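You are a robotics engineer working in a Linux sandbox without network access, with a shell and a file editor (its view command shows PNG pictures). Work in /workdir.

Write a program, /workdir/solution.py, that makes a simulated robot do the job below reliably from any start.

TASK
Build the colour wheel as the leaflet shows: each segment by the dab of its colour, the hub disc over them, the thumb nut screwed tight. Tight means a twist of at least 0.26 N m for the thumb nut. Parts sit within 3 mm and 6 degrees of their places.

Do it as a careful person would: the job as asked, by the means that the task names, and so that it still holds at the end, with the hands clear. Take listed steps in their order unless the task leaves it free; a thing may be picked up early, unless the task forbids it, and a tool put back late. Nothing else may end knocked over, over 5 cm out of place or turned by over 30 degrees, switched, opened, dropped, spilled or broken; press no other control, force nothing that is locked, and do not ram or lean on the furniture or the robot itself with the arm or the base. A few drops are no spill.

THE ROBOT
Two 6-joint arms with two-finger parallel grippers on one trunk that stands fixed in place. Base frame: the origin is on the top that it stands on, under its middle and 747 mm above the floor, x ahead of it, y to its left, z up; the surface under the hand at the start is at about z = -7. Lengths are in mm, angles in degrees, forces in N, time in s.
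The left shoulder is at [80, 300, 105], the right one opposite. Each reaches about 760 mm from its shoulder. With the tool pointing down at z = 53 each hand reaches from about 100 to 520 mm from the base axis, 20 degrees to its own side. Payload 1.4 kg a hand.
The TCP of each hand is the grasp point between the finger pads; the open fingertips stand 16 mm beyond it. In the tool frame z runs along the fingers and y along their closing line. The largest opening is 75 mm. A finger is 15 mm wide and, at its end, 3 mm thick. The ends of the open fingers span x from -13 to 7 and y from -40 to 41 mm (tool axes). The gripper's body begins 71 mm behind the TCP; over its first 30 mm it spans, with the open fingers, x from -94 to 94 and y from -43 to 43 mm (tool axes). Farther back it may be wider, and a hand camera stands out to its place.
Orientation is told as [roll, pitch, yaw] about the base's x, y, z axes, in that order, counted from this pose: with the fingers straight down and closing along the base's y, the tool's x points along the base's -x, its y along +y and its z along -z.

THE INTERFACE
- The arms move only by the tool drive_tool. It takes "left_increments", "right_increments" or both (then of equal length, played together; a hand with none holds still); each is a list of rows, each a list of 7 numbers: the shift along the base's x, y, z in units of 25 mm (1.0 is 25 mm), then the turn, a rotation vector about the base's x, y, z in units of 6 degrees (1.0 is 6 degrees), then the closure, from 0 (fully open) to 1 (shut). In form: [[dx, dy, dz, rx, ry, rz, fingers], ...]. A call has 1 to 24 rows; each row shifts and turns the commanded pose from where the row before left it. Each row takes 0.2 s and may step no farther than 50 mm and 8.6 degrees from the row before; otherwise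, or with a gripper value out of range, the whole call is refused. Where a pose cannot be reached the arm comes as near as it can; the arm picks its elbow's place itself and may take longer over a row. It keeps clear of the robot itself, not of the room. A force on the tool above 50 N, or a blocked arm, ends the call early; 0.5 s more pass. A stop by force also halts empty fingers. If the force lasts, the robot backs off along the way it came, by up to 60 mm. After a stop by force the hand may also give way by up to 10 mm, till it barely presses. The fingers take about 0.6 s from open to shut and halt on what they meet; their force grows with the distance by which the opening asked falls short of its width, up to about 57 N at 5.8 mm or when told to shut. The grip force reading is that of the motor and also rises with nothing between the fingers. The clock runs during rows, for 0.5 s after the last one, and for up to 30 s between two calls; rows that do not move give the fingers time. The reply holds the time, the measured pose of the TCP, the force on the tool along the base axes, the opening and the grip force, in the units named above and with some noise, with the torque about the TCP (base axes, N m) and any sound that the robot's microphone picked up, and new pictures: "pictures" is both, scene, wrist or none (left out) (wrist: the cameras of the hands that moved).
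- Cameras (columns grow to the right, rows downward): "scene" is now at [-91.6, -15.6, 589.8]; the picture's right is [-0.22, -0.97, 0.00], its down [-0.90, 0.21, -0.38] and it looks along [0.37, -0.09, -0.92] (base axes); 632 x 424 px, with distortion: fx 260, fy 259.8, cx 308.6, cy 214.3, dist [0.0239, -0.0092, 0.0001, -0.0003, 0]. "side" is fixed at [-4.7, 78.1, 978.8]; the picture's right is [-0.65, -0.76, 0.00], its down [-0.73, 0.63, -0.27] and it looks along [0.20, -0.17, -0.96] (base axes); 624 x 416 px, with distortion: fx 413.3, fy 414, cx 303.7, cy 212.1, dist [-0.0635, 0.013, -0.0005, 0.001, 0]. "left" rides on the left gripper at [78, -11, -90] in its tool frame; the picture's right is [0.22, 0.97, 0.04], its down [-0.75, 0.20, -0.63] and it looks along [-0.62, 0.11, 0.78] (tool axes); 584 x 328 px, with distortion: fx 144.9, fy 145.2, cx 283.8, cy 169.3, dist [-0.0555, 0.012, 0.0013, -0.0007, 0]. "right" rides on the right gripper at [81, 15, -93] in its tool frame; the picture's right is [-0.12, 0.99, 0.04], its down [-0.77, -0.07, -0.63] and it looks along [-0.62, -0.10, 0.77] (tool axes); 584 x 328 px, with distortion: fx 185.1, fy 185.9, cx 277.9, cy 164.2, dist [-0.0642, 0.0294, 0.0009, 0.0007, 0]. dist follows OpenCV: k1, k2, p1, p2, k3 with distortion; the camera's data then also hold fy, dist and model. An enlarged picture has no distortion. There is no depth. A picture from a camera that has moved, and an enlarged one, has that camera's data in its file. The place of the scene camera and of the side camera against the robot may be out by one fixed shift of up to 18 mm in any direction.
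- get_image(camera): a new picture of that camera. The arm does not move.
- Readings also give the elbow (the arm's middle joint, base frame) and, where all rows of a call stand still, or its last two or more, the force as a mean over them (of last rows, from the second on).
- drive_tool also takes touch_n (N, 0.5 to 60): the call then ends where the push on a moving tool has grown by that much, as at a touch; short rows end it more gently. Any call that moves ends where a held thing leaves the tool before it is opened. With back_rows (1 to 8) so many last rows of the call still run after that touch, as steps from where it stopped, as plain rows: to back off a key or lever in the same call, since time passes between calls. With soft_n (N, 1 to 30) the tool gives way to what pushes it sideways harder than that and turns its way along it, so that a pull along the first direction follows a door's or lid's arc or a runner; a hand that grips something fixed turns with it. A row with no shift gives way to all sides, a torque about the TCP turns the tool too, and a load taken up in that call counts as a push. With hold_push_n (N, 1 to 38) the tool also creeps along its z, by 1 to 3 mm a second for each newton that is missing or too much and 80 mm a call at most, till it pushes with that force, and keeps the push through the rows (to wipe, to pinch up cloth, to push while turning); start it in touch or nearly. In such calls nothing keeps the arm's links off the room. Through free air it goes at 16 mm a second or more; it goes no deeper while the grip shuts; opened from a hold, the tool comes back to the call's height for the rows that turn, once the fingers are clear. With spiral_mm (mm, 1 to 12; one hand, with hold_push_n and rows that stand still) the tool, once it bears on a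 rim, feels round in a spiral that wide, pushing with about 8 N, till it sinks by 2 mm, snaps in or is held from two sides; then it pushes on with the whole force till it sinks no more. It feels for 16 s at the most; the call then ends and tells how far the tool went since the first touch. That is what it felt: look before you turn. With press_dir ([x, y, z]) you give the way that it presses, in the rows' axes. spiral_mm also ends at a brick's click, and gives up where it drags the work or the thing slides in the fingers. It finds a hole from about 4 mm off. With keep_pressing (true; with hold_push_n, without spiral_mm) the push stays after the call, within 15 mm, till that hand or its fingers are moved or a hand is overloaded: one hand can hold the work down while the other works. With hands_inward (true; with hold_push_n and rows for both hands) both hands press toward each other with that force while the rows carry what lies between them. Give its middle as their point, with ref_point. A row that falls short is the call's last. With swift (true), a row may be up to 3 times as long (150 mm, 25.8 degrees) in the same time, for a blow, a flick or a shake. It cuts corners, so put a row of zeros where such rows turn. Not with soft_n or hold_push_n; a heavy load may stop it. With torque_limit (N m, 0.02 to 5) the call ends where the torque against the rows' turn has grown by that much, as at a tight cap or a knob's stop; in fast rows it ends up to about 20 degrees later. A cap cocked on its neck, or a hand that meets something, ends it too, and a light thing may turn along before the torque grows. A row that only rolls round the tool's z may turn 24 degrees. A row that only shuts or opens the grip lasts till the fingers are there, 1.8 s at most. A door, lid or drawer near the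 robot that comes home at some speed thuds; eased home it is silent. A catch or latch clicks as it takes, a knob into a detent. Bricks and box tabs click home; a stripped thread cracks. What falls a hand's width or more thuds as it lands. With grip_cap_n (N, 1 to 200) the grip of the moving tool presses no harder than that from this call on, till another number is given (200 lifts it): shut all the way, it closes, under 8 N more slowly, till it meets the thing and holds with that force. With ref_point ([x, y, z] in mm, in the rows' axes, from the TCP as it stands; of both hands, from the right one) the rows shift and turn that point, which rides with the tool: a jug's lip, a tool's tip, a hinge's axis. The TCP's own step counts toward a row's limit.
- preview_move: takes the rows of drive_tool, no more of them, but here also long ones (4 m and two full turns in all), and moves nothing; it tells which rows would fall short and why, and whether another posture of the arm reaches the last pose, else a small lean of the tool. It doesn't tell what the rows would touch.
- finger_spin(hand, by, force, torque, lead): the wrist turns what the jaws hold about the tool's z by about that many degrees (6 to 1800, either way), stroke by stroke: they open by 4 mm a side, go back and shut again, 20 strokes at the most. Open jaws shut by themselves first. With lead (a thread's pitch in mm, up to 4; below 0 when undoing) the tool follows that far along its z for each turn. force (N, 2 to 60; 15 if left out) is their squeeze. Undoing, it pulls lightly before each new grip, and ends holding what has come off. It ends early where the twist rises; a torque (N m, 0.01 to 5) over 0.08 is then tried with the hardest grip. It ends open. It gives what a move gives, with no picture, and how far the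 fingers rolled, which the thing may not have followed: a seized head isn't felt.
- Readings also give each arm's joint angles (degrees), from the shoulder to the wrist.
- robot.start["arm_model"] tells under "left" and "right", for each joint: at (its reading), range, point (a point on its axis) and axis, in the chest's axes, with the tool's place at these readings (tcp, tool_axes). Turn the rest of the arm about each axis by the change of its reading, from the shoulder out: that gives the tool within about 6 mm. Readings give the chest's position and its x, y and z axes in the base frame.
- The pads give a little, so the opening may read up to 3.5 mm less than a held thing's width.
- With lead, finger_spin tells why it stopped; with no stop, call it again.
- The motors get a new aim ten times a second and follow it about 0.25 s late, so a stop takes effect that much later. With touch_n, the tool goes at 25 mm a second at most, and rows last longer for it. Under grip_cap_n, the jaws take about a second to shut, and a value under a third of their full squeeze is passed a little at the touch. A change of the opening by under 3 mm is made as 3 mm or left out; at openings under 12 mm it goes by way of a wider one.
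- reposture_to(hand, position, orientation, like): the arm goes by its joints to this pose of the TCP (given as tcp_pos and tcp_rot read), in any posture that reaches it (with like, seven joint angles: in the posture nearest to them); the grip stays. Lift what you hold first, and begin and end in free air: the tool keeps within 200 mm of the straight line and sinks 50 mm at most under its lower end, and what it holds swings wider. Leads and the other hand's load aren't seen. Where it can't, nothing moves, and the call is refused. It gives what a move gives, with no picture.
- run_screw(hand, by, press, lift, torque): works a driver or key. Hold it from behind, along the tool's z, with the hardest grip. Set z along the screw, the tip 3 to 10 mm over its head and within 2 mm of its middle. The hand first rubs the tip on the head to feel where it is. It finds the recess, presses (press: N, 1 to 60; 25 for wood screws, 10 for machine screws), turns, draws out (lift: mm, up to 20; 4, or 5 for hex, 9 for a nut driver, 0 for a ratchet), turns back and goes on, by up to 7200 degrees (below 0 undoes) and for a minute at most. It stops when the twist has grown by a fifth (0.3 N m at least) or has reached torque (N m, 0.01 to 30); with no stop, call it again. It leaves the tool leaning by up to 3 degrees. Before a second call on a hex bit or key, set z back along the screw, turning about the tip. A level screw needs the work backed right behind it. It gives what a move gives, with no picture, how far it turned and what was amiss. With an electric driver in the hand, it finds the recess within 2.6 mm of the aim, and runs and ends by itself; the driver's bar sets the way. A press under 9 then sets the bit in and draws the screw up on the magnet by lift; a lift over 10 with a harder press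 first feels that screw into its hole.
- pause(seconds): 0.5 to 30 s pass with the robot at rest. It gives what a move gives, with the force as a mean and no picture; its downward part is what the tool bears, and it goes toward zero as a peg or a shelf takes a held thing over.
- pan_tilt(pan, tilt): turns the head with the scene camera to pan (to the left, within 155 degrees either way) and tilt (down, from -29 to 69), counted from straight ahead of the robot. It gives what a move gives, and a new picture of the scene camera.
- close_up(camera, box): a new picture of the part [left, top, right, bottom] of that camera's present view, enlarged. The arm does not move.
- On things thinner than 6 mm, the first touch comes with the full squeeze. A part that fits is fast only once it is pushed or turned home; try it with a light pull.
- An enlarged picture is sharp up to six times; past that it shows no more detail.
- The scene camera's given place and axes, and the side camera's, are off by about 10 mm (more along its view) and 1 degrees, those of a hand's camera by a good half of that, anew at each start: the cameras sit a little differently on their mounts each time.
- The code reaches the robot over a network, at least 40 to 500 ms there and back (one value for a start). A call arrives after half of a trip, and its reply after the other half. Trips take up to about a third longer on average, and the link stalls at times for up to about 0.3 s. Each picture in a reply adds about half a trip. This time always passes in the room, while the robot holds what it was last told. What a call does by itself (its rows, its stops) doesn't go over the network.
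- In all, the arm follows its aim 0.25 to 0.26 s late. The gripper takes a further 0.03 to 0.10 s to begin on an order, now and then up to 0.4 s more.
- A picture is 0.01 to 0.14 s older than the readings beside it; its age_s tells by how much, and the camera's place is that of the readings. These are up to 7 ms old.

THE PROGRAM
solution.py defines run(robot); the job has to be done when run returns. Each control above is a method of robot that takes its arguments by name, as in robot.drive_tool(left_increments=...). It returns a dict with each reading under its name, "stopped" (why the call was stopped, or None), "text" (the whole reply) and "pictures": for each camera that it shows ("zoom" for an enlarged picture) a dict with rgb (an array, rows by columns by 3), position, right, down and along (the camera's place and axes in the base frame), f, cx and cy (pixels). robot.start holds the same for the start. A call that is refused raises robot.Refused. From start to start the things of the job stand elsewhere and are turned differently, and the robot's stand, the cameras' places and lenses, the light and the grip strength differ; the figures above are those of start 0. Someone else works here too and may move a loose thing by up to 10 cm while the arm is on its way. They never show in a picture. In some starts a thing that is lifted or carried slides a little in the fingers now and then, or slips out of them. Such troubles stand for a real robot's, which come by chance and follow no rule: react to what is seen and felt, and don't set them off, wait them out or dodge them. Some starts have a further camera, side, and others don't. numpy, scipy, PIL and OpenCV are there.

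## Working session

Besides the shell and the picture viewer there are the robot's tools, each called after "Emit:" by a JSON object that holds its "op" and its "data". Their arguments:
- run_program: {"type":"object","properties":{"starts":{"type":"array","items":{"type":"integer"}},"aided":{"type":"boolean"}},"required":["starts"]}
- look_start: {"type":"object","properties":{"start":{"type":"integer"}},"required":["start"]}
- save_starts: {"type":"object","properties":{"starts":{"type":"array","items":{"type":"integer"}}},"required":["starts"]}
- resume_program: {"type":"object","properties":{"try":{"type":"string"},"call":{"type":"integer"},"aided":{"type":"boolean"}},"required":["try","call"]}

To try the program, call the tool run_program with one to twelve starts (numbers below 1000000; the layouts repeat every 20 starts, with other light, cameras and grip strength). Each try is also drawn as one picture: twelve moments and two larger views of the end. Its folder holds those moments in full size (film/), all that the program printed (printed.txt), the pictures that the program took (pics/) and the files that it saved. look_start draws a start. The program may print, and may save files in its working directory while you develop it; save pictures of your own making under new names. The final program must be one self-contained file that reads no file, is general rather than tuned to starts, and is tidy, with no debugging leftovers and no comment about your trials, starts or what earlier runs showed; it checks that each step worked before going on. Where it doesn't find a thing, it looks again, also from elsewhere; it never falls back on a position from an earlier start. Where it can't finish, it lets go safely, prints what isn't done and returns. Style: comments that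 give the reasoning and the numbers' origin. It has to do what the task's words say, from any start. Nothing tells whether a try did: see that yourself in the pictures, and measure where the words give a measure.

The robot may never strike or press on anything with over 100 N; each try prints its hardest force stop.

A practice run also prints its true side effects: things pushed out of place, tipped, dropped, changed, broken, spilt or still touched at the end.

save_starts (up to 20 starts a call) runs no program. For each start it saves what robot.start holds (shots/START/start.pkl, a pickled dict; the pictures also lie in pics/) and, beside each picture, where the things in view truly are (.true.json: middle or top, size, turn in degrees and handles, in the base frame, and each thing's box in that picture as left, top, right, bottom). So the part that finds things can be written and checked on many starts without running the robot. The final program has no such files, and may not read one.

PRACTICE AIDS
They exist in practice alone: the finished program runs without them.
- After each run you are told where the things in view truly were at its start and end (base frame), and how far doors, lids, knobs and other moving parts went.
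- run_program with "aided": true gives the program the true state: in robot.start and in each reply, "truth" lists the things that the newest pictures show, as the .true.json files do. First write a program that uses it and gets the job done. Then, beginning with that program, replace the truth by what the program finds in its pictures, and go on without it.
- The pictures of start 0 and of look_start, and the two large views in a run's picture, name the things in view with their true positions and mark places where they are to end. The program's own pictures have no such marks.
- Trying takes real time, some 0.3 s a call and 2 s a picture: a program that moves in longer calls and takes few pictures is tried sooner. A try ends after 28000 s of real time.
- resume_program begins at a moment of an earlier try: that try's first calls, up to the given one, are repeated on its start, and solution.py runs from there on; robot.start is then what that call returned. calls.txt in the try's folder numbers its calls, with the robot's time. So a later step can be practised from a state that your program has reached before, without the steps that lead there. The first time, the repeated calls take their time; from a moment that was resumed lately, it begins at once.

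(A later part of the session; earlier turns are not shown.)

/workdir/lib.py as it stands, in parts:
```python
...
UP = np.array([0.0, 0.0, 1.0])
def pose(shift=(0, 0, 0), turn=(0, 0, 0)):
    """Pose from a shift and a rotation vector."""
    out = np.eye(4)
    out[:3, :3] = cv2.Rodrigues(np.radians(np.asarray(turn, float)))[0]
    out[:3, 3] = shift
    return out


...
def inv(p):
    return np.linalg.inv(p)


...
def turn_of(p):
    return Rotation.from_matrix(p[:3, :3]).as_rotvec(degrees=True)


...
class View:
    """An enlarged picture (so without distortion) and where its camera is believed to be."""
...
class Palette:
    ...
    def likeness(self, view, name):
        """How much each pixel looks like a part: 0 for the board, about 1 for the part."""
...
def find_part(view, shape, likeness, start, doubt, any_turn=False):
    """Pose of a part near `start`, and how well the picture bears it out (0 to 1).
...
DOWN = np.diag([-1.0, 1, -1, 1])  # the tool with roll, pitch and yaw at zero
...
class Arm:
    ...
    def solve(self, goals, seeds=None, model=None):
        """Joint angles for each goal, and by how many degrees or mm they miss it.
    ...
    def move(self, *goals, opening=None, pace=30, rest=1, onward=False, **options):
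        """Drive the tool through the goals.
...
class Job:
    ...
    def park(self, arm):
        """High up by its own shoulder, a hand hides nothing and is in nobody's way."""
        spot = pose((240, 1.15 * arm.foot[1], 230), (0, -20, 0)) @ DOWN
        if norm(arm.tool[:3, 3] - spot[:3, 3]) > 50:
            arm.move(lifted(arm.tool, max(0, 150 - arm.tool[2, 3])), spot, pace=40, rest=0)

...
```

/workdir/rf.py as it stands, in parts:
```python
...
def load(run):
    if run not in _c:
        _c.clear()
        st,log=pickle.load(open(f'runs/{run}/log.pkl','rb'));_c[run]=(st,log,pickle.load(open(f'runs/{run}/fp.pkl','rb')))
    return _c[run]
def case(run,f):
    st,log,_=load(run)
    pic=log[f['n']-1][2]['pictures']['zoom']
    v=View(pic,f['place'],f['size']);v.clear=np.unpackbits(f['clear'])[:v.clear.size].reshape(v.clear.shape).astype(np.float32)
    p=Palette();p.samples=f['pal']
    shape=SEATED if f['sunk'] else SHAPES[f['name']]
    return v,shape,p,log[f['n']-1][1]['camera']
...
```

View /tmp/a.png

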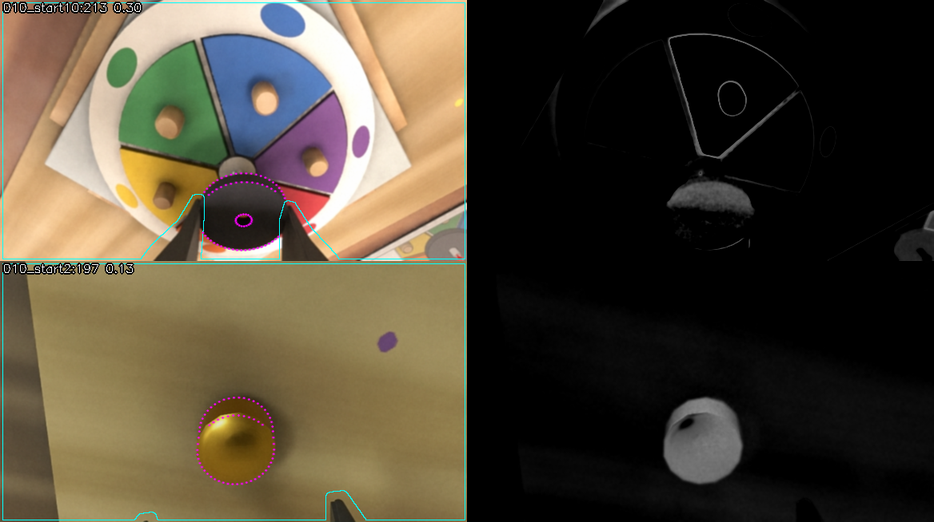

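```bash
cd /workdir && cat > s3.py <<'E'
from rf import *
run,n='010_start2',197
f=[f for f in load(run)[2] if f['n']==int(n)][0]
v,sh,p,cam=case(run,f);lk=p.likeness(v,f['name'])
_f=L.fit_pose
def fp(view,shape,start,lk,*a):
    r=_f(view,shape,start,lk,*a);print('fit',start[:3,3],turn_of(start),r[0][:3,3],turn_of(r[0]),r[1], lk.max(), np.percentile(lk[lk>0.2],[10,50,90]));return r
L.fit_pose=fp
_n=View.nearest_edges
def ne(s,uv,normal,reach,likeness=None):
    o,w=_n(s,uv,normal,reach,likeness);print(reach,len(o),(w>0).mean(),np.abs(o[w>0]).mean(), w.mean());return o,w
View.nearest_edges=ne
print(L.find_part(v,sh,lk,f['start'],*f['a'],**f['k'])[1])
E
python s3.py; grep -n -B1 -A1 TWIST runs/010_start17/trace.txt | grep move | cut -c1-150 | head -36;  grep TWIST runs/010_start17/trace.txt | tail -12
```

```text
16.483935086111668 54 1.0 8.979392933710995 0.9826862
16.483935086111668 54 1.0 0.7707065443715287 0.9884804
9.890361051667 54 1.0 0.7243758641933609 0.99117404
6.593574034444668 54 1.0 0.7349343714994137 0.98361576
4.120983771527917 54 1.0 0.8874670771226563 0.9901505
2.5 54 1.0 0.8500344484863389 0.987387
2.0 67 0.9402985074626866 0.7642344593673082 0.9170556
1.5 67 0.9253731343283582 0.7382598589887963 0.89986366
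1.5 67 0.9402985074626866 0.8549427178074857 0.91250163
fit [ 400.49 -192.03   40.46] [   0.55    0.79 -172.91] [ 413.83 -189.97   18.36] [  -0.16   -0.05 -164.42] 0.12962962962962962 1.0 [0.6  0.97 1.  ]
0.12962962962962962
390-[279]    move r 1 [0.6 0.6 1.4] [ 0.1 -0.2  2.9] F [ 0.8 -0.4  0.6] T [ 5  8 17] op 26.9 50.9 q46 [65. -9.] True
392-[280]    move r 1 [0.9 0.3 1.4] [ 0.2 -0.2  3.6] F [1.8 0.  2.4] T [12 17 29] op 26.9 51.2 q46 [65. -7.] True
394-[281]    move r 1 [0.9 0.3 1.3] [ 0.1 -0.3  3.7] F [ 1.6 -0.3  0.4] T [ 0  6 26] op 27.2 51.9 q46 [65. -4.] True
396-[282]    move r 1 [0.8 0.7 1.5] [ 0.3 -0.3  3.9] F [2.6 1.4 1.8] T [-4  5 43] op 26.9 51.1 q46 [65. -1.] True
398-[283]    move r 1 [1.1 0.4 1.3] [ 0.2 -0.4  4.3] F [1.5 0.2 3.5] T [ 3 13 34] op 26.9 51.3 q46 [65.  2.] True
400-[284]    move r 1 [1.3 0.5 1.4] [ 0.2 -0.4  4.6] F [ 0.9 -0.2  3. ] T [12 18 41] op 26.9 51.6 q46 [65.  4.] True
402-[285]    move r 1 [1.6 0.6 1.2] [ 0.2 -0.5  5.1] F [ 1.3 -0.2  1.3] T [ 5  5 46] op 26.9 51.5 q46 [65.  7.] True
404-[286]    move r 1 [1.9 0.7 1.2] [ 0.1 -0.6  5.4] F [0.5 0.3 1.5] T [ 2 -2 47] op 27.2 52.0 q46 [65. 10.] True
406-[287]    move r 1 [1.8 0.5 1.2] [ 0.1 -0.6  4.8] F [ 0.1 -0.4  1.7] T [14 -4 47] op 27.2 52.3 q46 [65. 14.] True
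408-[288]    move r 1 [2.3 0.7 1.2] [ 0.2 -0.6  4.1] F [ 0.8 -0.4  0.7] T [ 5 -7 41] op 27.5 51.9 q46 [65. 17.] True
410-[289]    move r 1 [1.9 0.4 1.2] [ 0.2 -0.5  3.8] F [ 0.8 -0.4 -0.2] T [ 5 -1 26] op 27.5 52.0 q46 [65. 21.] True
412-[290]    move r 1 [1.6 0.2 1.3] [ 0.3 -0.6  3. ] F [-0.5  0.4 -0.3] T [-18 -14  23] op 27.2 52.1 q46 [65. 25.] True
414-[291]    move r 1 [2.  0.4 1.3] [ 0.3 -0.7  2.6] F [ 0.5 -0.8 -1.1] T [ 9 -6 17] op 27.2 51.3 q46 [64. 28.] True
416-[292]    move r 1 [2.5 0.2 1.4] [ 0.3 -0.8  3.3] F [1.1 1.1 1.8] T [-20  -8  29] op 26.9 51.3 q46 [64. 30.] True
418-[293]    move r 1 [2.7 0.1 1.3] [ 0.2 -0.7  4.1] F [ 0.6 -0.5 -0.3] T [20 -4 39] op 26.9 50.8 q46 [64. 33.] True
420-[294]    move r 1 [ 2.4 -0.3  1.3] [ 0.1 -0.8  4.2] F [-0.5  3.3  0.5] T [-26   1  47] op 26.9 51.3 q46 [64. 36.] True
422-[295]    move r 0 F [0.6 0.8 0.9] T [-4 -6  1] op 41.9 0.1 q46 [64. 38.] True
427-[299]    move r 1 [-1.   0.9 -1.4] [ 0.  -0.1  3.1] F [ 0.6 -1.9 -0.3] T [-12  17  28] op 26.9 51.5 q46 [ 62. -90.] True
429-[300]    move r 1 [-0.6  0.8 -1.3] [-0.3 -0.1  4.1] F [ 0.2  0.  -0.1] T [-13   5  34] op 26.9 50.7 q46 [ 62. -87.] True
431-[301]    move r 1 [-0.3  0.2 -1.2] [-0.2  0.1  3.9] F [ 1.2 -0.4  0.5] T [-17  22  32] op 26.9 51.6 q46 [ 63. -84.] True
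433-[302]    move r 1 [-0.4  0.5 -1.3] [-0.2  0.   3.4] F [ 0.9 -0.5  0.3] T [-20  21  27] op 26.9 51.2 q46 [ 63. -80.] True
435-[303]    move r 1 [-0.3  0.4 -1.3] [-0.4 -0.   3.5] F [ 1.  -0.7  0.1] T [-3 13 26] op 26.9 51.3 q46 [ 63. -76.] True
437-[304]    move r 1 [-0.3  0.4 -1.3] [-0.4 -0.1  4.3] F [ 1.9  0.  -0.4] T [-12  26  36] op 26.9 51.5 q46 [ 63. -74.] True
439-[305]    move r 1 [-0.7  0.9 -1.2] [-0.5 -0.1  4.9] F [ 1.2 -0.5 -0.1] T [-11  36  42] op 26.9 51.7 q46 [ 63. -71.] True
441-[306]    move r 1 [-0.8  1.4 -1.1] [-0.6 -0.1  5. ] F [-0.2 -0.3 -0.6] T [-9 17 45] op 27.2 52.3 q46 [ 63. -67.] True
443-[307]    move r 1 [-0.9  1.8 -1.2] [-0.5 -0.2  5. ] F [ 0.  -0.6  0.3] T [-13  20  42] op 27.5 52.3 q46 [ 64. -64.] True
445-[308]    move r 1 [-0.6  1.7 -1.1] [-0.4 -0.3  4.4] F [ 2.   0.3 -0.6] T [-17  25  37] op 27.5 52.4 q46 [ 63. -60.] True
447-[309]    move r 1 [-0.8  2.  -1.1] [-0.3 -0.2  3.4] F [ 1.6 -0.9  0.3] T [-10  30  21] op 27.5 52.1 q46 [ 64. -56.] True
449-[310]    move r 1 [-0.5  1.8 -1.1] [ 0.1 -0.3  3. ] F [ 0.1 -0.5  0.5] T [-10  18  19] op 27.2 51.8 q46 [ 63. -53.] True
451-[311]    move r 1 [-0.4  1.7 -1.1] [-0.2 -0.1  3.1] F [ 0.3 -0.8  0.1] T [-8 24 18] op 26.9 51.8 q46 [ 64. -49.] True
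453-[312]    move r 1 [-0.2  2.2 -1.1] [-0.1 -0.3  3.9] F [ 0.9 -0.5 -0.3] T [-6 21 28] op 26.9 51.1 q46 [ 64. -47.] True
455-[313]    move r 1 [-0.   1.9 -1.1] [-0.1 -0.1  4.4] F [ 0.7 -0.4  0.4] T [ 0 23 39] op 26.9 51.1 q46 [ 64. -44.] True
457-[314]    move r 1 [ 0.2  1.9 -1.1] [-0.1 -0.2  4.7] F [0.8 0.  0.2] T [-9 20 41] op 26.9 50.9 q46 [ 64. -41.] True
459-[315]    move r 0 F [-0.3 -0.6 -0.9] T [ 3 -2  3] op 41.9 0.0 q46 [ 64. -38.] True
466-[321]    move r 1 [-0.9  0.6  1.9] [0.1 0.3 2.7] F [0.7 1.  2.3] T [-14  19  19] op 26.9 50.9 q46 [ 63. -88.] True
468-[322]    move r 1 [-1.   0.6  1.7] [0.1 0.1 4. ] F [-0.3  0.3  0.6] T [-20  19  39] op 26.9 50.9 q46 [ 63. -85.] True
[355] TWIST 2290 0.13
[356] TWIST 2294 0.17
[357] TWIST 2297 0.28
[358] TWIST 2301 0.35
[365] TWIST 2319 0.12
[366] TWIST 2322 0.33
[367] TWIST 2326 0.32
[368] TWIST 2329 0.27
[369] TWIST 2333 0.19
[370] TWIST 2336 0.3
[371] TWIST 2340 0.45
[372] TWIST 2343 0.47
```

```bash
cd /workdir && for s in 9 13 18; do awk '/place_segment red/{p=1} p{print} /SEAT red/{exit}' runs/010_start$s/trace.txt | grep -vE "DOWN|release|park|is_seated" | cut -c1-150; done
```

```text
[41] place_segment red right
[42]    move r 1 [-0.2  2.5  3. ] [ 1.3 -0.3 -0.1] F [-4.7 -5.  -3. ] T [ 4 -5 -3] op 12.5 38.6 q46 [ 84. -98.] True
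[43]   part Segment 0.96 held [-1.   0.1 14. ] from start [-0.4  0.1 -2.7] [ 0.  -0.7  0.6]
[43]   frame 1.00 [1.7 0.3 1.2][-0.  -0.1 -0.1]
[44]    move r 1 [-0.5 -3.6 -3.1] [-0.6  1.1  0.1] F [2.8 4.2 1.3] T [-4  3  5] op 12.5 38.3 q46 [ 71. -97.] True
[45]   part Segment 0.92 held [-1.   0.1 14. ] from start [ 0.1  0.  -0. ] [ 0.   0.1 -0. ]
[45]   frame 1.00 [-0.6  0.1  1. ][-0.  -0.2  0.1]
[46]    move r 1 [ 0.7 -1.2  0.2] [-0.  -0.1  0.1] F [ 1.   1.7 -0.7] T [-7  7 -1] op 12.5 38.4 q46 [ 70. -97.] True
[47]    move r 1 [-1.2  0.1 -0.2] [-0.2  0.2  0.1] F [-0.2  0.  -0.2] T [-3  2  1] op 12.5 37.8 q46 [ 70. -96.] True
[48]    move r 1 [ 0.5  0.6 -0.2] [ 0.5 -0.3 -0.2] F [ 0.1  1.6 -0.3] T [-1  5 -1] op 12.5 38.7 q46 [ 69. -96.] True
[49]    move r 4 [ 0.4 -0.6  6. ] [ 0.1 -1.  -0.3] F [1.4 3.1 1.2] T [-6  1  2] op 12.5 37.9 q46 [ 71. -97.] True
[50]    move r 0 F [-0.7  0.1 -0.6] T [-1  1 -1] op 27.6 0.0 q46 [ 72. -97.] True
[51]    move r 1 [ 0.  -0.5  0.9] [ 0.3 -0.3  0. ] F [-1.3 -1.3 -1.2] T [ 2 -5  2] op 27.6 0.1 q46 [ 82. -97.] True
[52]    move r 2 [-0.8  1.  -5.6] [-0.2 -0.1  1.3] F [ 0.5  0.6 -0.6] T [-7  2  1] op 27.6 0.1 q46 [ 75. -19.] True
[53]   frame 1.00 [-0.3  0.1 -0.4][ 0. -0.  0.]
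[53]   part Segment 0.91 [-0.5 -0.3 15.2][ 0.6 -2.5  0.8] from start [-1.4  0.2  0.5] [ 0.4 -2.5  0.7]
[53] SEAT red 1.79 0.91
[41] place_segment red right
[42]    move r 1 [0.4 0.1 4.5] [ 2.4 -1.3  0.4] F [0.4 0.5 0. ] T [ 0 -2 -2] op 12.2 34.7 q46 [ 85. -99.] True
[43]   part Segment 1.00 held [-2.6  0.1 16.4] from start [-0.6  0.1 -0.8] [ 0.  -0.3 -0.3]
[43]   frame 1.00 [-0.5  0.4  0.2][-0.1 -0.1  0.2]
[44]    move r 1 [-1.5 -1.1 -4.8] [-0.9  1.   0.1] F [0.5 1.  0.3] T [ 1  0 -2] op 12.2 34.1 q46 [ 76. -96.] True
[45]   part Segment 0.94 held [-2.5  0.  16.3] from start [ 0.1 -0.  -0.1] [ 0. -0. -0.]
[45]   frame 1.00 [-0.2  1.   1.1][ 0.1 -0.1  0.2]
[46]    move r 1 [-0.3  0.2  0.3] [-0.   0.2  0.2] F [-0.4 -0.9 -0.6] T [1 1 0] op 12.2 34.7 q46 [ 75. -97.] True
[47]    move r 4 [ 0.8 -0.8  5.7] [-0.1 -1.  -0.6] F [-0.8 -0.7 -0.7] T [-2  1 -2] op 12.2 34.6 q46 [ 77. -97.] True
[48]    move r 0 F [-1.  -1.2  1.1] T [-5  1 -4] op 28.1 0.1 q46 [ 77. -97.] True
[49]    move r 1 [ 1.4  2.6 -4.2] [ 1.5 -1.1  0.3] F [-2.3 -1.6  0.1] T [ 4 -4  1] op 28.1 0.0 q46 [ 84. -98.] True
[50]    move r 2 [-0.4 -2.4 -0.7] [-2.5 -5.8 -1. ] F [0.7 0.4 0.5] T [ 0  1 -5] op 28.1 0.0 q46 [ 84. -19.] True
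[51]   frame 1.00 [-0.2 -0.1  0.1][0.  0.1 0. ]
[51]   part Segment 0.92 [ 0.7 -0.5 16.3][ 1.2 -0.9  0. ] from start [-0.1 -0.6  0. ] [ 1.1 -1.1  0. ]
[51] SEAT red 0.89 0.92
[41] place_segment red right
[42]    move r 1 [ 1.5 -0.5  1.9] [ 2.2 -0.9 -0. ] F [-1.3 -3.  -2. ] T [2 0 2] op 12.2 39.2 q46 [  84. -101.] True
[43]   part Segment 0.98 held [-2.4 -0.1 16.7] from start [-0.1 -0.1 -0.5] [ 0. -0. -0.]
[43]   frame 1.00 [ 0.1  0.1 -0.5][-0.1 -0.1  0.1]
[44]    move r 1 [-1.5 -0.6 -4.5] [-0.8  0.8  0.3] F [-0.5  0.  -0.6] T [4 0 4] op 12.2 39.3 q46 [ 75. -99.] True
[45]   part Segment 1.00 held [-2.4 -0.1 16.4] from start [ 0.1 -0.  -0.2] [ 0.   0.2 -0. ]
[45]   frame 1.00 [0.  0.2 0.1][-0.  -0.1  0. ]
[46]    move r 1 [ 1.3 -1.  -0.3] [-0.1  0.1 -0.1] F [-1.8 -3.9 -1.2] T [ 0 -3  2] op 12.2 39.2 q46 [ 74. -99.] True
[47]    move r 1 [ 0.4 -0.   0.3] [ 0.2 -0.2 -0.3] F [-2.3 -3.6 -1.9] T [ 3 -4 -2] op 12.2 39.2 q46 [ 73. -98.] True
[48]    move r 4 [-0.6  2.7 10.8] [ 0.9 -1.6  0.4] F [-1.3 -0.5 -0.7] T [-1  3  2] op 12.2 39.1 q46 [ 75. -99.] True
[49]    move r 11 [ 0.   2.7 10.3] [ 1.  -1.3  0.5] F [-0.1 -1.   0.7] T [1 1 2] op 12.2 39.1 q46 [  75. -100.] True
[51]    move r 11 [-0.2  0.8  6. ] [ 0.3 -0.8  0.4] F [ 0.8 -0.8 -0.3] T [-3 -1  2] op 12.2 39.5 q46 [  75. -100.] True
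[52]    move r 0 F [ 0.1 -1.4  0. ] T [1 2 1] op 28.2 0.1 q46 [  76. -100.] True
[53]    move r 1 [ 1.   0.3 -0.8] [ 1.5 -0.9  0.2] F [-0.6  0.7 -0.4] T [ 3 -4 -2] op 28.2 0.0 q46 [  84. -100.] True
[54]    move r 2 [-2.2 -0.5 -3.9] [-0.9 -3.1 -0.2] F [ 0.1  0.9 -0.6] T [-2 -1 -6] op 28.2 0.0 q46 [ 84. -15.] True
[55]   frame 1.00 [-0.6  0.2 -0.3][-0.  -0.   0.1]
[55]   part Segment 0.92 [ 0.3 -0.5 16.4][ 1.2 -0.8  0.2] from start [ 0.1 -0.8  0.2] [ 1.2 -0.8  0.2]
[55] SEAT red 1.04 0.92
```

```bash
cd /workdir && awk '/screw_nut/{p=1} p{print}' runs/010_start19/trace.txt | grep -vE "release|park|is_seated|move r 0" | cut -c1-150 | head -50; grep -l preview_move runs/*/calls.txt
```

```text
[210] screw_nut nut right
[210] onto_stud nut right
[211]    move r 1 [-1.  -1.5  5.8] [-0.   0.8 -0.4] F [ 0.3 -1.9 -1.6] T [ 3 -6  5] op 26.6 35.3 q46 [  71. -102.] True
[212]   part Nut 1.00 held [-0.8 -0.  15.3] from start [ 0.2 -0.   0.2] [ 0. -0.  0.]
[212]   frame 1.00 [ 0.  -0.3 -0.3][-0.   0.2  0. ]
[213]    move r 1 [-0.2  1.2 -0.3] [0.1 0.4 0.1] F [ 0.9  1.1 -0.6] T [-1  3 -2] op 26.6 36.3 q46 [  68. -103.] True
[214]   part Nut 0.97 held [-0.8  0.  15.3] from start [-0.  0.  0.] [0.  0.1 0. ]
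[214]   frame 1.00 [-0.1  0.   0. ][-0.   0.1  0.1]
[215]    move r 1 [0.4 0.9 1.2] [ 0.1  0.2 -0. ] F [ 0.9  0.7 -1. ] T [-1  1 -3] op 26.6 36.3 q46 [  68. -103.] True
[216]    move r 1 [-0.1 -0.3 -2.3] [-0.3 -0.  -0.1] F [0.2 0.6 0.6] T [ 1  4 -1] op 26.6 35.1 q46 [  67. -102.] True
[217]    move r 1 [ 0.  -0.  -1.2] [-0.1  0.1 -0.1] F [ 0.7  0.1 -0.3] T [0 1 4] op 26.6 35.5 q46 [  67. -102.] True
[218]    move r 1 [ 0.2  0.4 -0.3] [ 0.  -0.   0.2] F [0.9 0.5 0.2] T [-2  0 -3] op 26.6 36.2 q46 [  67. -103.] True
[219]    move r 1 [ 0.5 -0.1 -0.7] [-0.   0.   0.1] F [-0.2  1.3  0. ] T [ 1  0 -2] op 26.6 35.4 q46 [  67. -103.] True
[220]    move r 1 [ 0.4 -0.1  1. ] [ 0.1 -0.2  0.1] F [ 1.4  0.5 -0.4] T [ 3 -2 -1] op 26.6 35.7 q46 [  67. -103.] True
[221]    move r 1 [-1.1 -0.3  2.9] [ 0.1 -0.2 -0.2] F [1.7 0.6 1.1] T [-21  22  -2] op 26.6 35.8 q46 [  65. -102.] True
[221] DOWN -5.1
[221] DOWN -5.1
[221] DOWN -5.1
[223]    move r 28 [ 0.6 -0.9  3. ] [ 0.1  1.  -0.1] F [ 1.  -1.   1.1] T [-2 -3  2] op 26.6 35.5 q46 [ 66. 100.] True
[226]    move r 28 [-0.4 -1.7  1.3] [-0.3 -0.6 -0.3] F [ 1.6  2.1 -0.3] T [-4  3 -4] op 41.8 0.1 q46 [  65. -102.] True
[227]    move r 1 [-0.8 -0.4  1.2] [-0.1 -0.2 -0.2] F [-1.1 -0.7 -1. ] T [-1 -5  1] op 41.8 0.1 q46 [  65. -102.] True
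[228]    move r 1 [0.6 0.4 1.5] [ 0.2 -0.1  0.3] F [-2.3 -2.1 -1.5] T [ 1 -1  0] op 41.8 0.1 q46 [  65. -103.] True
[231]    move r 28 [0.1 0.3 2.2] [-0.6  0.2  0.4] F [-0.4 -0.2  2. ] T [-13   0   4] op 26.6 35.2 q46 [ 67. 100.] True
[234]    move r 28 [ 0.4  0.2 -1.3] [ 0.2  0.2 -0.3] F [2.3 2.6 0.6] T [-5  4 -1] op 41.6 0.0 q46 [  65. -102.] True
[237]    move r 28 [-0.4  1.2  0.2] [-0.4  0.4  1.2] F [0.8 0.4 1.8] T [ 14 -36   4] op 26.4 36.1 q46 [66. 99.] True
[240]    move r 28 [ 0.1  1.  -0. ] [-0.2  0.2  0.2] F [0.8 1.7 0.1] T [ 3 -1 -3] op 41.4 0.1 q46 [  65. -103.] True
[243]    move r 28 [0.5 0.  0.2] [-0.3  0.7  0.9] F [-0.2 -0.7 -0.6] T [ 31 -47   4] op 26.4 36.2 q46 [66. 99.] True
[246]    move r 28 [-0.1 -0.3 -0.6] [ 0.1 -0.1 -0.3] F [1.9 2.5 0.8] T [-2  6 -2] op 41.4 0.1 q46 [  64. -102.] True
[249]    move r 28 [0.6 0.  0.4] [-0.3  0.6  0.9] F [0.5 0.1 1.3] T [ -6 -18   3] op 26.4 35.8 q46 [66. 99.] True
[252]    move r 28 [0.  0.5 0.7] [-0.  -0.   0.1] F [-1.6 -1.2 -1. ] T [-10   7  -2] op 41.6 0.2 q46 [  65. -103.] True
[253]    move r 1 [ 0.1 -0.5  0.6] [-0.1  0.  -0. ] F [ 0.6  0.6 -0.1] T [-4  1  0] op 41.6 0.1 q46 [  65. -103.] True
[256]    move r 28 [0.4 0.2 1. ] [-0.3  0.5  0.7] F [-0.3  0.9  1.4] T [-10  -3   4] op 26.6 34.5 q46 [66. 99.] True
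[259]    move r 28 [-0.6  0.3 -1. ] [-0.1  0.1 -0.1] F [0.9 0.7 0. ] T [-3  3 -3] op 41.8 0.0 q46 [  64. -102.] True
[262]    move r 28 [ 0.1 -0.1  0.5] [-0.1  0.8  0.8] F [1.  1.1 1.2] T [ 7 -8  2] op 26.4 35.0 q46 [65. 99.] True
[265]    move r 28 [ 1.2 -0.5  0.8] [-0.  -0.2  0. ] F [0.9 2.1 0. ] T [ 1  4 -2] op 41.6 0.1 q46 [  64. -103.] True
[266]    move r 1 [ 0.3  0.5 -0.3] [ 0.  -0.1  0.2] F [0.5 1.8 0.7] T [-7  0 -2] op 41.6 0.0 q46 [  64. -103.] True
[269]    move r 28 [-0.5  0.6  0.8] [-0.3  0.4  0.1] F [1.  1.7 2. ] T [-12   3   3] op 26.4 36.5 q46 [ 65. 100.] True
[272]    move r 28 [-0.4 -1.3  0. ] [ 0.1  0.1 -0.1] F [2.3 1.9 1.3] T [-2  3 -5] op 41.4 0.0 q46 [  64. -103.] True
[273]    move r 1 [-1.3  0.4 -0.7] [0.1 0.1 0.1] F [-0.9 -1.9 -0.9] T [-1 -2  0] op 41.4 0.1 q46 [  64. -102.] True
[274]    move r 1 [-0.3  0.8  0.9] [ 0.1 -0.2  0.1] F [ 0.1 -0.5 -0.1] T [ 3 -4  2] op 41.4 0.0 q46 [  64. -102.] True
[277]    move r 28 [-0.   0.5  1.6] [-0.4  0.7  1.1] F [-0.8 -1.5  2.9] T [ 35 -47   2] op 26.2 35.4 q46 [66. 99.] True
[280]    move r 28 [ 0.5  1.6 -1.6] [-0.3  0.1 -0.2] F [0.3 0.4 0.6] T [ 5  2 -3] op 41.1 0.1 q46 [  64. -102.] True
[281]    move r 1 [ 0.7 -0.8  0.6] [ 0.2 -0.1  0.1] F [1.3 1.5 0.5] T [ 0 -1 -2] op 41.1 0.1 q46 [  64. -103.] True
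[284]    move r 28 [-0.1  1.1  0.6] [0.1 0.5 0.9] F [-0.2  1.4  1.5] T [  2 -39   1] op 26.6 35.7 q46 [65. 99.] True
[287]    move r 28 [ 0.2 -0.9  0.2] [-0.1  0.4  0.1] F [ 0.5  0.3 -0.4] T [-1 -4 -5] op 41.8 0.1 q46 [  64. -103.] True
[290]    move r 28 [-0.   0.1  0.8] [-0.2  0.8  0.8] F [-0.6 -1.1 -1.1] T [ 33 -55  -1] op 26.6 35.4 q46 [65. 99.] True
[293]    move r 28 [-0.7  0.4 -0. ] [ 0.1 -0.3  0.1] F [ 1.4  0.6 -0.7] T [ 3 -3 -2] op 41.8 0.0 q46 [  63. -102.] True
[296] NOTE drive_tool ['stopped in row 5 (right hand): the torque grew by the amount asked; the commanded pose is now the measured one']
[296]    move r 28 [-1.1  0.4 -0.9] [-0.4  0.5  4. ] F [ 0.2 -1.4 -1.1] T [-7 24  1] op 26.2 35.1 q46 [65. 96.] 
[297]    move r 1 [-0.6  0.1 -0.4] [-0.1 -0.   2.1] F [ 3.3  1.1 -2.2] T [-4 46 30] op 26.2 59.0 q46 [64. 97.] True
runs/005_start0/calls.txt
```

```bash
cd /workdir && for p in "4 yellow" "13 orange" "19 orange"; do set -- $p; awk "/place_segment $2/{p=1} p{print} /release $2/{exit}" runs/010_start$1/trace.txt | grep -vE "DOWN|release|park|is_seated" | cut -c1-150; done; python - <<'E'
import pickle
st,log=pickle.load(open('/workdir/runs/005_start0/log.pkl','rb'))
k=0
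for m,kw,r in log:
    if m=='preview_move':
        k+=1
        if k in(1,2,30):print(kw,{a:b for a,b in r.items()})
E
```

```text
[90] place_segment yellow right
[92]    move r 1 [-0.   0.2  2.8] [-0.6  0.9 -0.3] F [ 0.5  0.5 -1. ] T [1 3 0] op 12.6 34.7 q46 [ 73. -93.] True
[93]   part Segment 0.98 held [-1.1 -0.1 15.1] from start [-0.1 -0.1 -0. ] [-0.   0.1 -0.1]
[93]   frame 1.00 [-0.1  0.5  0. ][0.  0.1 0.1]
[94]    move r 1 [-1.6 -0.3  2.6] [ 0.6 -0.2  0.4] F [-0.8  0.  -0.9] T [ 0 -1  1] op 12.6 34.0 q46 [ 71. -93.] True
[95]   part Segment 0.91 held [-1.2 -0.1 15.2] from start [-0.1 -0.1  0.1] [-0.   0.1  0. ]
[95]   frame 1.00 [-0.2 -0.3 -0.3][-0.2  0.1  0.1]
[96]    move r 1 [ 0.6 -0.2 -0.6] [-0.3  0.   0.3] F [-0.2  0.2 -0.3] T [ 2  4 -1] op 12.6 34.6 q46 [ 71. -93.] True
[97]    move r 1 [-0.3  0.5  0.3] [-0.1 -0.   0.3] F [ 0.5 -1.1 -0.7] T [0 1 6] op 12.6 34.3 q46 [ 71. -93.] True
[98]    move r 4 [-0.3 -2.4 10.9] [-0.4 -1.1 -0.5] F [-0.6  0.5  7.2] T [-11  24  -1] op 12.6 34.7 q46 [ 62. -92.] True
[99]    move r 11 [ 0.1 -2.3 10.7] [ 0.2 -1.1 -0.5] F [-1.3 -1.5  6.3] T [-6 22 -1] op 13.0 34.4 q46 [ 62. -92.] True
[101]    move r 11 [ 0.6 -2.4 10.2] [-0.  -1.6 -0.5] F [-0.6 -0.1  6.4] T [-15  13   1] op 13.0 34.2 q46 [ 61. -92.] True
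[102]    move r 1 [  1.7   0.2 -11.1] [-0.6  0.5  0.1] F [-1.3 -0.9 -1.2] T [ 0 -6  0] op 12.6 34.3 q46 [ 68. -92.] True
[103]   part Segment 0.96 held [-1.1 -0.1 15.4] from start [0.2 0.1 0.2] [-0.   0.3  1.2]
[103]   frame 1.00 [ 0.7 -0.2 -0.4][ 0.1  0.2 -0.1]
[104]    move r 1 [-0.6  0.9 -1.2] [ 0.2  0.5 -0.2] F [-0.4  0.4 -0.2] T [-2  1 -2] op 12.6 34.4 q46 [ 72. -94.] True
[105]   part Segment 0.88 held [-1.2 -0.1 15.5] from start [-0.1 -0.   0.1] [-0.   0.1  0. ]
[105]   frame 1.00 [ 0.  -0.8 -0.3][-0.2  0.2 -0. ]
[106]    move r 1 [-0.7  0.4  0.9] [-0.1  0.1  0. ] F [-0.4 -0.6 -0.2] T [ 1  1 -4] op 12.6 34.4 q46 [ 72. -94.] True
[107]    move r 1 [-0.7  0.1  0.2] [0.1 0.3 0. ] F [ 0.2  0.2 -0.2] T [ 2  1 -2] op 12.6 34.3 q46 [ 71. -94.] True
[108]    move r 1 [-0.7 -0.6 -2.1] [-0.1  0.1 -0.1] F [ 1.1 -0.3 -0.2] T [ 4  0 -2] op 12.6 35.2 q46 [ 71. -94.] True
[109]    move r 4 [ 1.3 -0.   2.9] [-0.2 -0.3  0.1] F [0.  1.2 1.1] T [ 1 -2 -3] op 12.6 34.4 q46 [ 61. -94.] True
[63] place_segment orange left
[65]    move l 1 [-1.6  0.7  1.8] [0.3 0.4 0.3] F [ 1.  -0.7 -0.5] T [-1  1 -3] op 12.2 33.8 q46 [ 76. -93.] True
[66]   part Segment 0.98 held [ 0.  -0.  15.2] from start [ 1.  -0.  -0.2] [ 0.  -0.2  0.2]
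[66]   frame 1.00 [ 0.5 -0.4  0.4][-0.2  0.2 -0.2]
[67]    move l 1 [-1.3  0.2  0.2] [ 0.2 -0.  -0.4] F [ 2.2 -3.2  0.3] T [6 1 3] op 12.2 34.2 q46 [ 61. -94.] True
[68]   part Segment 0.94 held [ 0.2 -0.1 14.9] from start [ 0.2 -0.1 -0.3] [ 0.   0.2 -0. ]
[68]   frame 1.00 [1.6 0.6 0.6][-0.1  0.   0.1]
[69]    move l 1 [-0.8 -0.9  2.3] [-0.4  0.2  0. ] F [-0.3 -0.8 -0.6] T [ 7  0 -1] op 12.2 34.8 q46 [ 61. -93.] True
[70]    move l 1 [1.8 0.3 2.3] [-0.3 -0.3  0.1] F [ 0.3 -1.5  0.3] T [-1  2 -1] op 12.2 33.4 q46 [ 60. -94.] True
[71]    move l 1 [-0.3 -0.6  0.2] [-0.3 -0.1 -0.1] F [0.  0.1 0.7] T [-3 -1  0] op 12.2 33.9 q46 [ 60. -93.] True
[72]    move l 4 [ 1.1 -2.6  8.8] [-1.3 -0.3 -0.2] F [-0.7  1.2  3.5] T [-9  9  1] op 12.2 34.1 q46 [ 65. -93.] True
[73]    move l 11 [ 1.3 -2.3  9.3] [-0.8 -0.1 -0.1] F [-0.1 -0.3  4.8] T [-11  12  -3] op 12.2 34.2 q46 [ 66. -93.] True
[75]    move l 11 [ 2.2 -1.7  9.3] [-0.9 -0.5 -0. ] F [0.2 0.1 4.8] T [-7 10  3] op 12.2 34.1 q46 [ 65. -93.] True
[76]    move l 1 [ -1.9   1.4 -12. ] [ 0.9  0.6 -0.2] F [-0.4  0.6 -0.5] T [-1  0 -2] op 12.2 33.7 q46 [ 72. -93.] True
[77]   part Segment 0.91 held [ 0.2 -0.2 14.8] from start [ 0.  -0.1 -0.1] [ 0.   0.1 -0. ]
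[77]   frame 1.00 [ 0.2 -0.2  0.1][-0.1  0.3 -0.1]
[78]    move l 1 [ 0.1  1.2 -2.7] [0.7 0.6 0.1] F [ 1.1 -2.2  0.2] T [2 3 1] op 12.2 34.4 q46 [ 62. -93.] True
[79]   part Segment 0.91 held [ 0.2 -0.2 14.7] from start [ 0.  -0.  -0.1] [ 0.   0.1 -0. ]
[79]   frame 1.00 [1.3 0.2 0.8][-0.2  0.1  0.1]
[80]    move l 1 [0.2 0.1 1.1] [-0.2  0.   0. ] F [ 1.8 -2.9  0. ] T [ 6  6 -3] op 12.2 34.4 q46 [ 61. -93.] True
[81]    move l 1 [ 0.3 -0.2  0.4] [-0.   0.1  0. ] F [-1.3  1.9 -0.4] T [ 1  0 -6] op 12.2 34.1 q46 [ 61. -93.] True
[82]    move l 4 [-0.6 -0.6  3.5] [-1.5 -0.2 -0.2] F [-0.4  1.6  1. ] T [1 4 1] op 12.2 34.4 q46 [ 64. -93.] True
[60] place_segment orange left
[61]    move l 1 [ 3.2 -2.3  6.5] [-3.6 -2.2  0.2] F [ 0.5 -1.2  0.5] T [-1  3  1] op 12.1 34.0 q46 [  85. -102.] True
[62]   part Segment 0.98 held [-2.  -0.  15.5] from start [-1.  -0.  -1.1] [0.  0.1 0.1]
[62]   frame 1.00 [ 0.8 -0.7 -0.1][ 0.1  0.2 -0.1]
[63]    move l 1 [-2.9  4.2 -7. ] [ 2.   1.  -0.2] F [-0.2 -1.5 -0.3] T [0 2 4] op 12.1 34.7 q46 [  73. -102.] True
[64]   part Segment 0.98 held [-2.  -0.2 15.4] from start [-0.  -0.2 -0.2] [ 0.   0.1 -0.2]
[64]   frame 1.00 [ 1.2 -0.4  0.3][-0.1  0.2  0. ]
[65]    move l 1 [-0.8 -0.3 -0.1] [-0.  -0.3 -0.1] F [ 0.6 -2.3  0.1] T [ 2 -1  1] op 12.1 33.5 q46 [  70. -102.] True
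[66]    move l 1 [-1.   1.  -1.8] [0.2 0.4 0. ] F [ 0.6 -0.3 -0.2] T [ 3 -2  2] op 12.1 33.9 q46 [  70. -102.] True
[67]    move l 1 [0.5 0.3 1.3] [-0.  -0.1  0.1] F [0.6 0.  0.1] T [-1 -1  2] op 12.1 33.7 q46 [  70. -102.] True
[68]    move l 4 [ 1.6 -2.8  9.4] [-1.4 -0.6 -0.3] F [ 0.  -0.5  1.2] T [1 0 2] op 12.1 33.4 q46 [  77. -103.] True
[69]    move l 11 [ 2.2 -5.1  9.8] [-1.7 -0.8 -0.3] F [ 1.4 -1.3  2.9] T [-3  7 -1] op 12.1 34.1 q46 [  77. -102.] True
[71]    move l 11 [ 1.  -6.8  9.6] [-1.7 -0.8 -0.2] F [ 1.3 -1.3  2.7] T [-7  8  0] op 12.1 33.7 q46 [  77. -102.] True
[72]    move l 1 [-1.3  4.9 -7.8] [ 0.  -0.1 -0. ] F [-0.6  1.1 -0.9] T [-3  2  1] op 12.1 34.2 q46 [  83. -102.] True
[73]   part Segment 0.94 held [-1.9 -0.2 15.2] from start [ 0.1  0.  -0.2] [0.  0.2 0.1]
[73]   frame 1.00 [ 1.7  0.4 -0.1][0.  0.2 0.1]
[74]    move l 1 [-0.9 -0.4 -2.9] [ 0.8  0.2 -0.3] F [ 1.2 -1.9 -0.3] T [-1  3  0] op 12.1 33.5 q46 [  72. -102.] True
[75]   part Segment 0.88 held [-1.8 -0.2 15. ] from start [ 0.1 -0.  -0.2] [ 0.   0.1 -0. ]
[75]   frame 1.00 [2.  0.3 0.4][-0.   0.1  0.1]
[76]    move l 1 [0.4 0.3 1.5] [-0.2 -0.2  0.2] F [-0.4 -0.1 -1. ] T [-1 -4  0] op 12.1 34.3 q46 [  70. -102.] True
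[77]    move l 1 [ 0.6 -0.   0.7] [ 0.  0. -0.] F [-2.8  3.  -1.5] T [-1 -6  6] op 12.1 33.9 q46 [  70. -102.] True
[78]    move l 1 [0.8 0.1 0.8] [-0.  -0.1  0.1] F [ 0.8 -1.3 -0.6] T [ 0 -2  1] op 12.1 34.1 q46 [  70. -102.] True
[79]    move l 4 [-1.4 -1.4  3.9] [-1.1 -0.3 -0.2] F [ 1.9 -4.4  0.7] T [1 3 2] op 12.1 33.6 q46 [  76. -102.] TrueTraceback (most recent call last):
  File "<stdin>", line 4, in <module>
ValueError: too many values to unpack (expected 3)
```

```bash
cd /workdir && python - <<'E'
import pickle
log=pickle.load(open('/workdir/runs/005_start0/log.pkl','rb'))
seen=set()
for x in log:
    if 'preview' in str(x[0]):
        r=x[-1];t=str(r)[:60]
        if t not in seen and len(seen)<4: seen.add(t);print(str(x[1])[:200],str(r)[:900]);print()
E
grep -c preview runs/005_start0/calls.txt; grep -h -i -m3 "row" runs/005_start0/printed.txt | cut -c1-600;  awk -F'[][]' '$2>=200 && $2<=212' runs/010_start6/trace.txt | grep -v NOTE | cut -c1-150
```

```text
1
left hand would fall short: row 15, 17, 19, 21, 23 (row 15: joint 4 at its end (1 is at the shoulder); short by 6.0 mm and 0.0 degrees; no clear posture reaches the last pose from here; it does with the tool turned by [11.0, -11.0, 0.0] degrees about the base axes)
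[200]    move r 2 [0.7 0.7 1.3] [-2.3 -4.4 -0.6] F [ 1.3  1.4 -1.4] T [-3 -2 -6] op 27.8 0.0 q46 [ 85. -17.] True
[200] is_seated blue
[201]   frame 1.00 [-0.1  0.3 -0.4][-0.  0.  0.]
[201]   part Segment 0.93 [-3.   0.6 21.9][ -1.4  -1.6 120.2] from start [-3.1 -0.1  5.1] [ 0.4 -1.8  0.2]
[201] SEAT blue 1.04 0.93
[201] is_seated -> True
[201] fit_part purple
[201] survey purple
[202]   part Segment 0.00 [36.6 68.3  1.4][-0.5 -0.8 32.8] from start [25.3 15.3  1.9] [-0.5 -0.7 26.3]
[202]   part Segment 0.00 [-5.8 78.3 51. ][10.3 31.5 18.7] from start [ 0.8 20.5  6. ] [12.1 30.8 12.3]
[203]   part Segment 0.95 [ -75.5 -236.6    0. ][  0.    0.2 -18.3] from start [13.  -7.6 -0.2] [  0.    0.2 -24.9]
[203] pick purple right
[204]    move r 2 [-2.1 -1.2  1.6] [ 0.5 -0.3  0. ] F [ 0.6 -0.2  0.6] T [-2  3 -1] op 33.8 0.0 q46 [72.  1.] True
[205]   part Segment 1.00 [ -74.2 -236.2    1. ][ -0.1   0.  -18.1] from start [14.3 -6.4  1. ] [ -0.1   0.  -24.7]
[206]    move r 2 [ 0.9  0.  10.2] [-0.1 -0.1  0. ] F [-0.9  0.1  0.3] T [-2  0  1] op 33.8 0.1 q46 [61.  2.] True
[207]   part Segment 1.00 [ -73.8 -236.3    1.5][ -0.1   0.  -18. ] from start [ 0.4 -0.   0.5] [-0.   0.   0.1]
[208]    move r 1 [ 0.3  0.  10.9] [-0.1 -0.1 -0. ] F [ 0.2 -0.4 -0.5] T [0 0 1] op 33.8 0.0 q46 [61.  2.] True
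[209]    move r 1 [ 0.3  0.  11. ] [-0.  -0.1 -0. ] F [0.1 0.8 0.6] T [ 1  0 -1] op 33.8 0.0 q46 [61.  2.] True
[210]    move r 1 [ 0.3  0.  11. ] [-0.  -0.1 -0. ] F [ 0.1 -1.5  0.4] T [0 0 1] op 33.8 0.1 q46 [61.  2.] True
[211]    move r 1 [ 0.3  0.  11. ] [-0.  -0.1 -0. ] F [-0.1 -1.2  0.6] T [-3  2 -1] op 33.8 0.2 q46 [61.  2.] True
[212]    move r 0 F [ 0.1 -0.8  0.9] T [2 1 0] op 0.0 13.7 q46 [61.  2.] True
[212] TROUBLE in pick the purple is not between the fingers
[212] release purple rightTraceback (most recent call last):
  File "<stdin>", line 5, in <module>
KeyError: 0
```

```bash
cd /workdir && cat lib.py > solution.py && cat >> solution.py <<'E'

def run(robot):
    import pickle,re
    job=Job(robot)
    for a in job.arms: job.park(a)
    arm=job.arms[1]
    arm.move(pose((300,-250,120))@DOWN)
    out=[]
    for (x,y) in [(x,y) for y in (-380,-300,-240,-180,-120,-60,0) for x in (110,140,170,200,230)]:
      for z in (28,42):
        for tw in (0,-50,50,-90,90):
          for lean in (0,15,-15):
            b=np.degrees(np.arctan2(y+300,x-80))
            g=pose((x,y,z),(b+tw)*UP)@pose(turn=(0,lean,0))@DOWN
            q,miss=arm.solve([g])
            if miss[0]>1: out.append((x,y,z,tw,lean,q[0],miss[0],None));continue
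            a=arm.tool
            r=robot.preview_move(right_increments=[[*((g-a)[:3,3]/25).tolist(),*(turn_of(g@inv(a))/6).tolist(),0.5]])
            out.append((x,y,z,tw,lean,q[0],miss[0],r['text']))
    print(r)
    pickle.dump(out,open('pv.pkl','wb'))
E
```

```text
(no output)
```

Emit:
{"op": "run_program", "data": {"starts": [6], "aided": true}}

```text
start 6: the program ran to its end; ended at 118 s after 1053 calls; force stops 0; side effects: none; picture: runs/011_start6/film.png
truly, at the start (base frame, mm): red segment middle [371.0, 103.0, 26.0], turned -180.0 degrees; orange segment middle [201.0, -189.0, 26.0], turned 180.0 degrees; yellow segment middle [299.0, -223.0, 26.0], turned 91.0 degrees; green segment middle [300.0, 221.0, 26.0], turned -95.0 degrees; blue segment middle [235.0, 122.0, 26.0], turned 23.0 degrees; purple segment middle [203.0, -282.0, 26.0], turned -115.0 degrees; hub disc middle [402.0, 196.0, 23.0], turned 146.0 degrees; thumb nut middle [331.0, -301.0, 22.0], turned -133.0 degrees; colour wheel leaflet middle [568.0, -159.0, 120.0], turned -99.0 degrees; round wax brush middle [645.0, 161.0, 72.0], turned -18.0 degrees; colour wheel work board middle [293.0, -42.0, 9.0], turned -97.0 degrees; colour wheel frame middle [265.0, -38.0, 36.0], turned -97.0 degrees
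truly, at the end (base frame, mm): red segment middle [371.0, 103.0, 26.0], turned -180.0 degrees; orange segment middle [201.0, -189.0, 26.0], turned 180.0 degrees; yellow segment middle [299.0, -223.0, 26.0], turned 91.0 degrees; green segment middle [300.0, 221.0, 26.0], turned -95.0 degrees; blue segment middle [235.0, 122.0, 26.0], turned 23.0 degrees; purple segment middle [203.0, -282.0, 26.0], turned -115.0 degrees; hub disc middle [402.0, 196.0, 23.0], turned 146.0 degrees; thumb nut middle [331.0, -301.0, 22.0], turned -133.0 degrees; colour wheel frame middle [265.0, -38.0, 36.0], turned -97.0 degrees; colour wheel work board middle [293.0, -42.0, 9.0], turned -97.0 degrees; colour wheel leaflet middle [568.0, -159.0, 120.0], turned -99.0 degrees
{'stopped': None, 'text': 'every row is in reach', 'every row is in reach': '', 'truth': [{'name': 'red segment', 'centre': [371.0, 103.0, 26.0], 'size': [73.0, 63.0, 28.0], 'yaw': -180.0, 'tilt': 0, 'foot_top_z': [12.0, 40.0]}, {'name': 'orange segment', 'centre': [201.0, -189.0, 26.0], 'size': [73.0, 63.0, 28.0], 'yaw': 180.0, 'tilt': 0, 'foot_top_z': [12.0, 40.0]}, {'name': 'yellow segment', 'centre': [299.0, -223.0, 26.0], 'size': [73.0, 63.0, 28.0], 'yaw': 91.0, 'tilt': 0, 'foot_top_z': [12.0, 40.0]}, {'name': 'green segment', 'centre': [300.0, 221.0, 26.0], 'size': [73.0, 63.0, 28.0], 'yaw': -95.0, 'tilt': 0, 'foot_top_z': [12.0, 40.0]}, {'name': 'blue segment', 'centre': [235.0, 122.0, 26.0], 'size': [73.0, 63.0, 28.0], 'yaw': 23.0, 'tilt': 0, 'foot_top_z': [12.0, 40.0]}, {'name': 'purple segment', 'centre': [203.0, -282.0, 26.0], 'size': [73.0, 63.0, 28.0], 'yaw': -115.0, 'tilt': 0, 'foot_top_z': [12.0, 40.0]}, {'name': 'hub disc', 'centre': [402.0, 196.0, 23.0], 'size': [51.0, 48.0, 8.0], 'yaw': 146.0, 'tilt':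 0, 'foot_top_z': [19.0, 27.0]}, {'name': 'thumb nut', 'centre': [331.0, -301.0, 22.0], 'size': [27.0, 27.0, 19.0], 'yaw': -133.0, 'tilt': 0, 'foot_top_z': [12.0, 31.0]}, {'name': 'colour wheel frame', 'centre': [265.0, -38.0, 36.0], 'size': [192.0, 192.0, 48.0], 'yaw': -97.0, 'tilt': 0, 'foot_top_z': [12.0, 60.0]}, {'name': 'colour wheel work board', 'centre': [293.0, -42.0, 9.0], 'size': [621.0, 282.0, 33.0], 'yaw': -97.0, 'tilt': 0, 'foot_top_z': [-8.0, 25.0]}, {'name': 'colour wheel leaflet', 'centre': [568.0, -159.0, 120.0], 'size': [403.0, 185.0, 254.0], 'yaw': -99.0, 'tilt': 0, 'foot_top_z': [-8.0, 247.0]}], 'pictures': {}}
```

```bash
cd /workdir && python - <<'E'
import pickle,re,collections,numpy as np
o=pickle.load(open('runs/011_start6/pv.pkl','rb'))
print(collections.Counter(re.sub(r'-?[\d.]+','#',r[7] or 'None')[:110] for r in o))
D={r[:5]:r for r in o}
def ch(r): return '_' if r[7] is None else '.' if 'every' in r[7] else 'B' if 'body' in r[7] else 'x'
print('groups per x: lean 0 / +15 / -15, each tw -90,-50,0,50,90')
for z in (28,42):
  print('z',z,'   x=',*[f'{x:<19}' for x in (110,140,170,200,230)])
  for y in (-380,-300,-240,-180,-120,-60,0):
    print(f'{y:9}',' | '.join(' '.join(''.join(ch(D[x,y,z,t,l]) for t in(-90,-50,0,50,90)) for l in (0,15,-15)) for x in (110,140,170,200,230)))
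print(D[200,-300,42,0,0][5:],D[200,-300,42,0,15][5:])
E
```

```text
Counter({'every row is in reach': 754, "right hand would fall short: row # (row #: the arm would meet the robot's body; short by # mm and # degrees; n": 291, "right hand would fall short: row # (row #: the arm would meet the robot's body; short by # mm and # degrees; a": 5})
groups per x: lean 0 / +15 / -15, each tw -90,-50,0,50,90
z 28    x= 110                 140                 170                 200                 230                
     -380 BBBBB BBBBB BBBBB | BBBBB BBBBB BBBBB | ..BB. B.... ..BB. | ..... ..... ..B.. | ..... ..... .....
     -300 BBBBB BBBBB BBBBB | BBBBB BBBBB BBBBB | B.BBB B.BBB BBBBB | ..B.. ..... ..B.. | ..... ..... ..B..
     -240 BBBBB B.BBB BBBBB | B.BBB B.BBB BBBBB | B.B.B ..B.B B.B.B | ..B.. ..... ..B.. | ..... ..... ..B..
     -180 B.BBB B.BBB B.BBB | ..B.B ....B ..B.B | ..B.. ..... ..B.. | ..... ..... ..B.. | ..... ..... .....
     -120 ..... ..... ..B.. | ..... ..... ..... | ..... ..... ..... | ..... ..... ..... | ..... ..... .....
      -60 ...BB ...BB B.... | ..... ...B. ..... | ..... ..... ..... | ..... ..... ..... | ..... ..... .....
        0 ...BB ...BB B..B. | ..... ....B ..... | ..... ..... ..... | ..... ..... ..... | ..... ..... .....
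z 42    x= 110                 140                 170                 200                 230                
     -380 BBBBB BBBBB BBBBB | BBBBB BB.BB BBBBB | ..B.. ..... ..BB. | ..... ..... ..B.. | ..... ..... .....
     -300 BBBBB BBBBB BBBBB | BBBBB BBBBB BBBBB | B.B.B B.B.B BBBBB | ..B.. ..... ..B.. | ..... ..... ..B..
     -240 BBBBB BBBBB BBBBB | B.BBB B.BBB BBBBB | B.B.B ..... B.BBB | ..B.. ..... ..B.. | ..... ..... ..B..
     -180 B.BBB B..BB B.BBB | ..B.B ....B ..B.. | ..... ..... ..B.. | ..... ..... ..B.. | ..... ..... .....
     -120 ..... ..... ..B.. | ..... ..... ..... | ..... ..... ..... | ..... ..... ..... | ..... ..... .....
      -60 ...B. ...BB B.... | ..... ..... ..... | ..... ..... ..... | ..... ..... ..... | ..... ..... .....
        0 ...B. ...BB B.... | ..... ....B ..... | ..... ..... ..... | ..... ..... ..... | ..... ..... .....
(array([ 8.44310480e-03, -1.69242673e+01,  1.38021967e+02,  5.88976569e+01,
        8.99983929e+01,  1.23715281e-02]), np.float64(1.4210854715202004e-13), "right hand would fall short: row 1 (row 1: the arm would meet the robot's body; short by 11.0 mm and 0.0 degrees; no clear posture reaches the last pose from here; it does with the tool turned by [-15.0, 0.0, 0.0] degrees about the base axes)") (array([ 7.19020430e-03, -9.11740653e-01,  1.29559932e+02,  6.63471651e+01,
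        8.99969573e+01,  1.09296987e-02]), np.float64(8.163514517232825e-14), 'every row is in reach')
```

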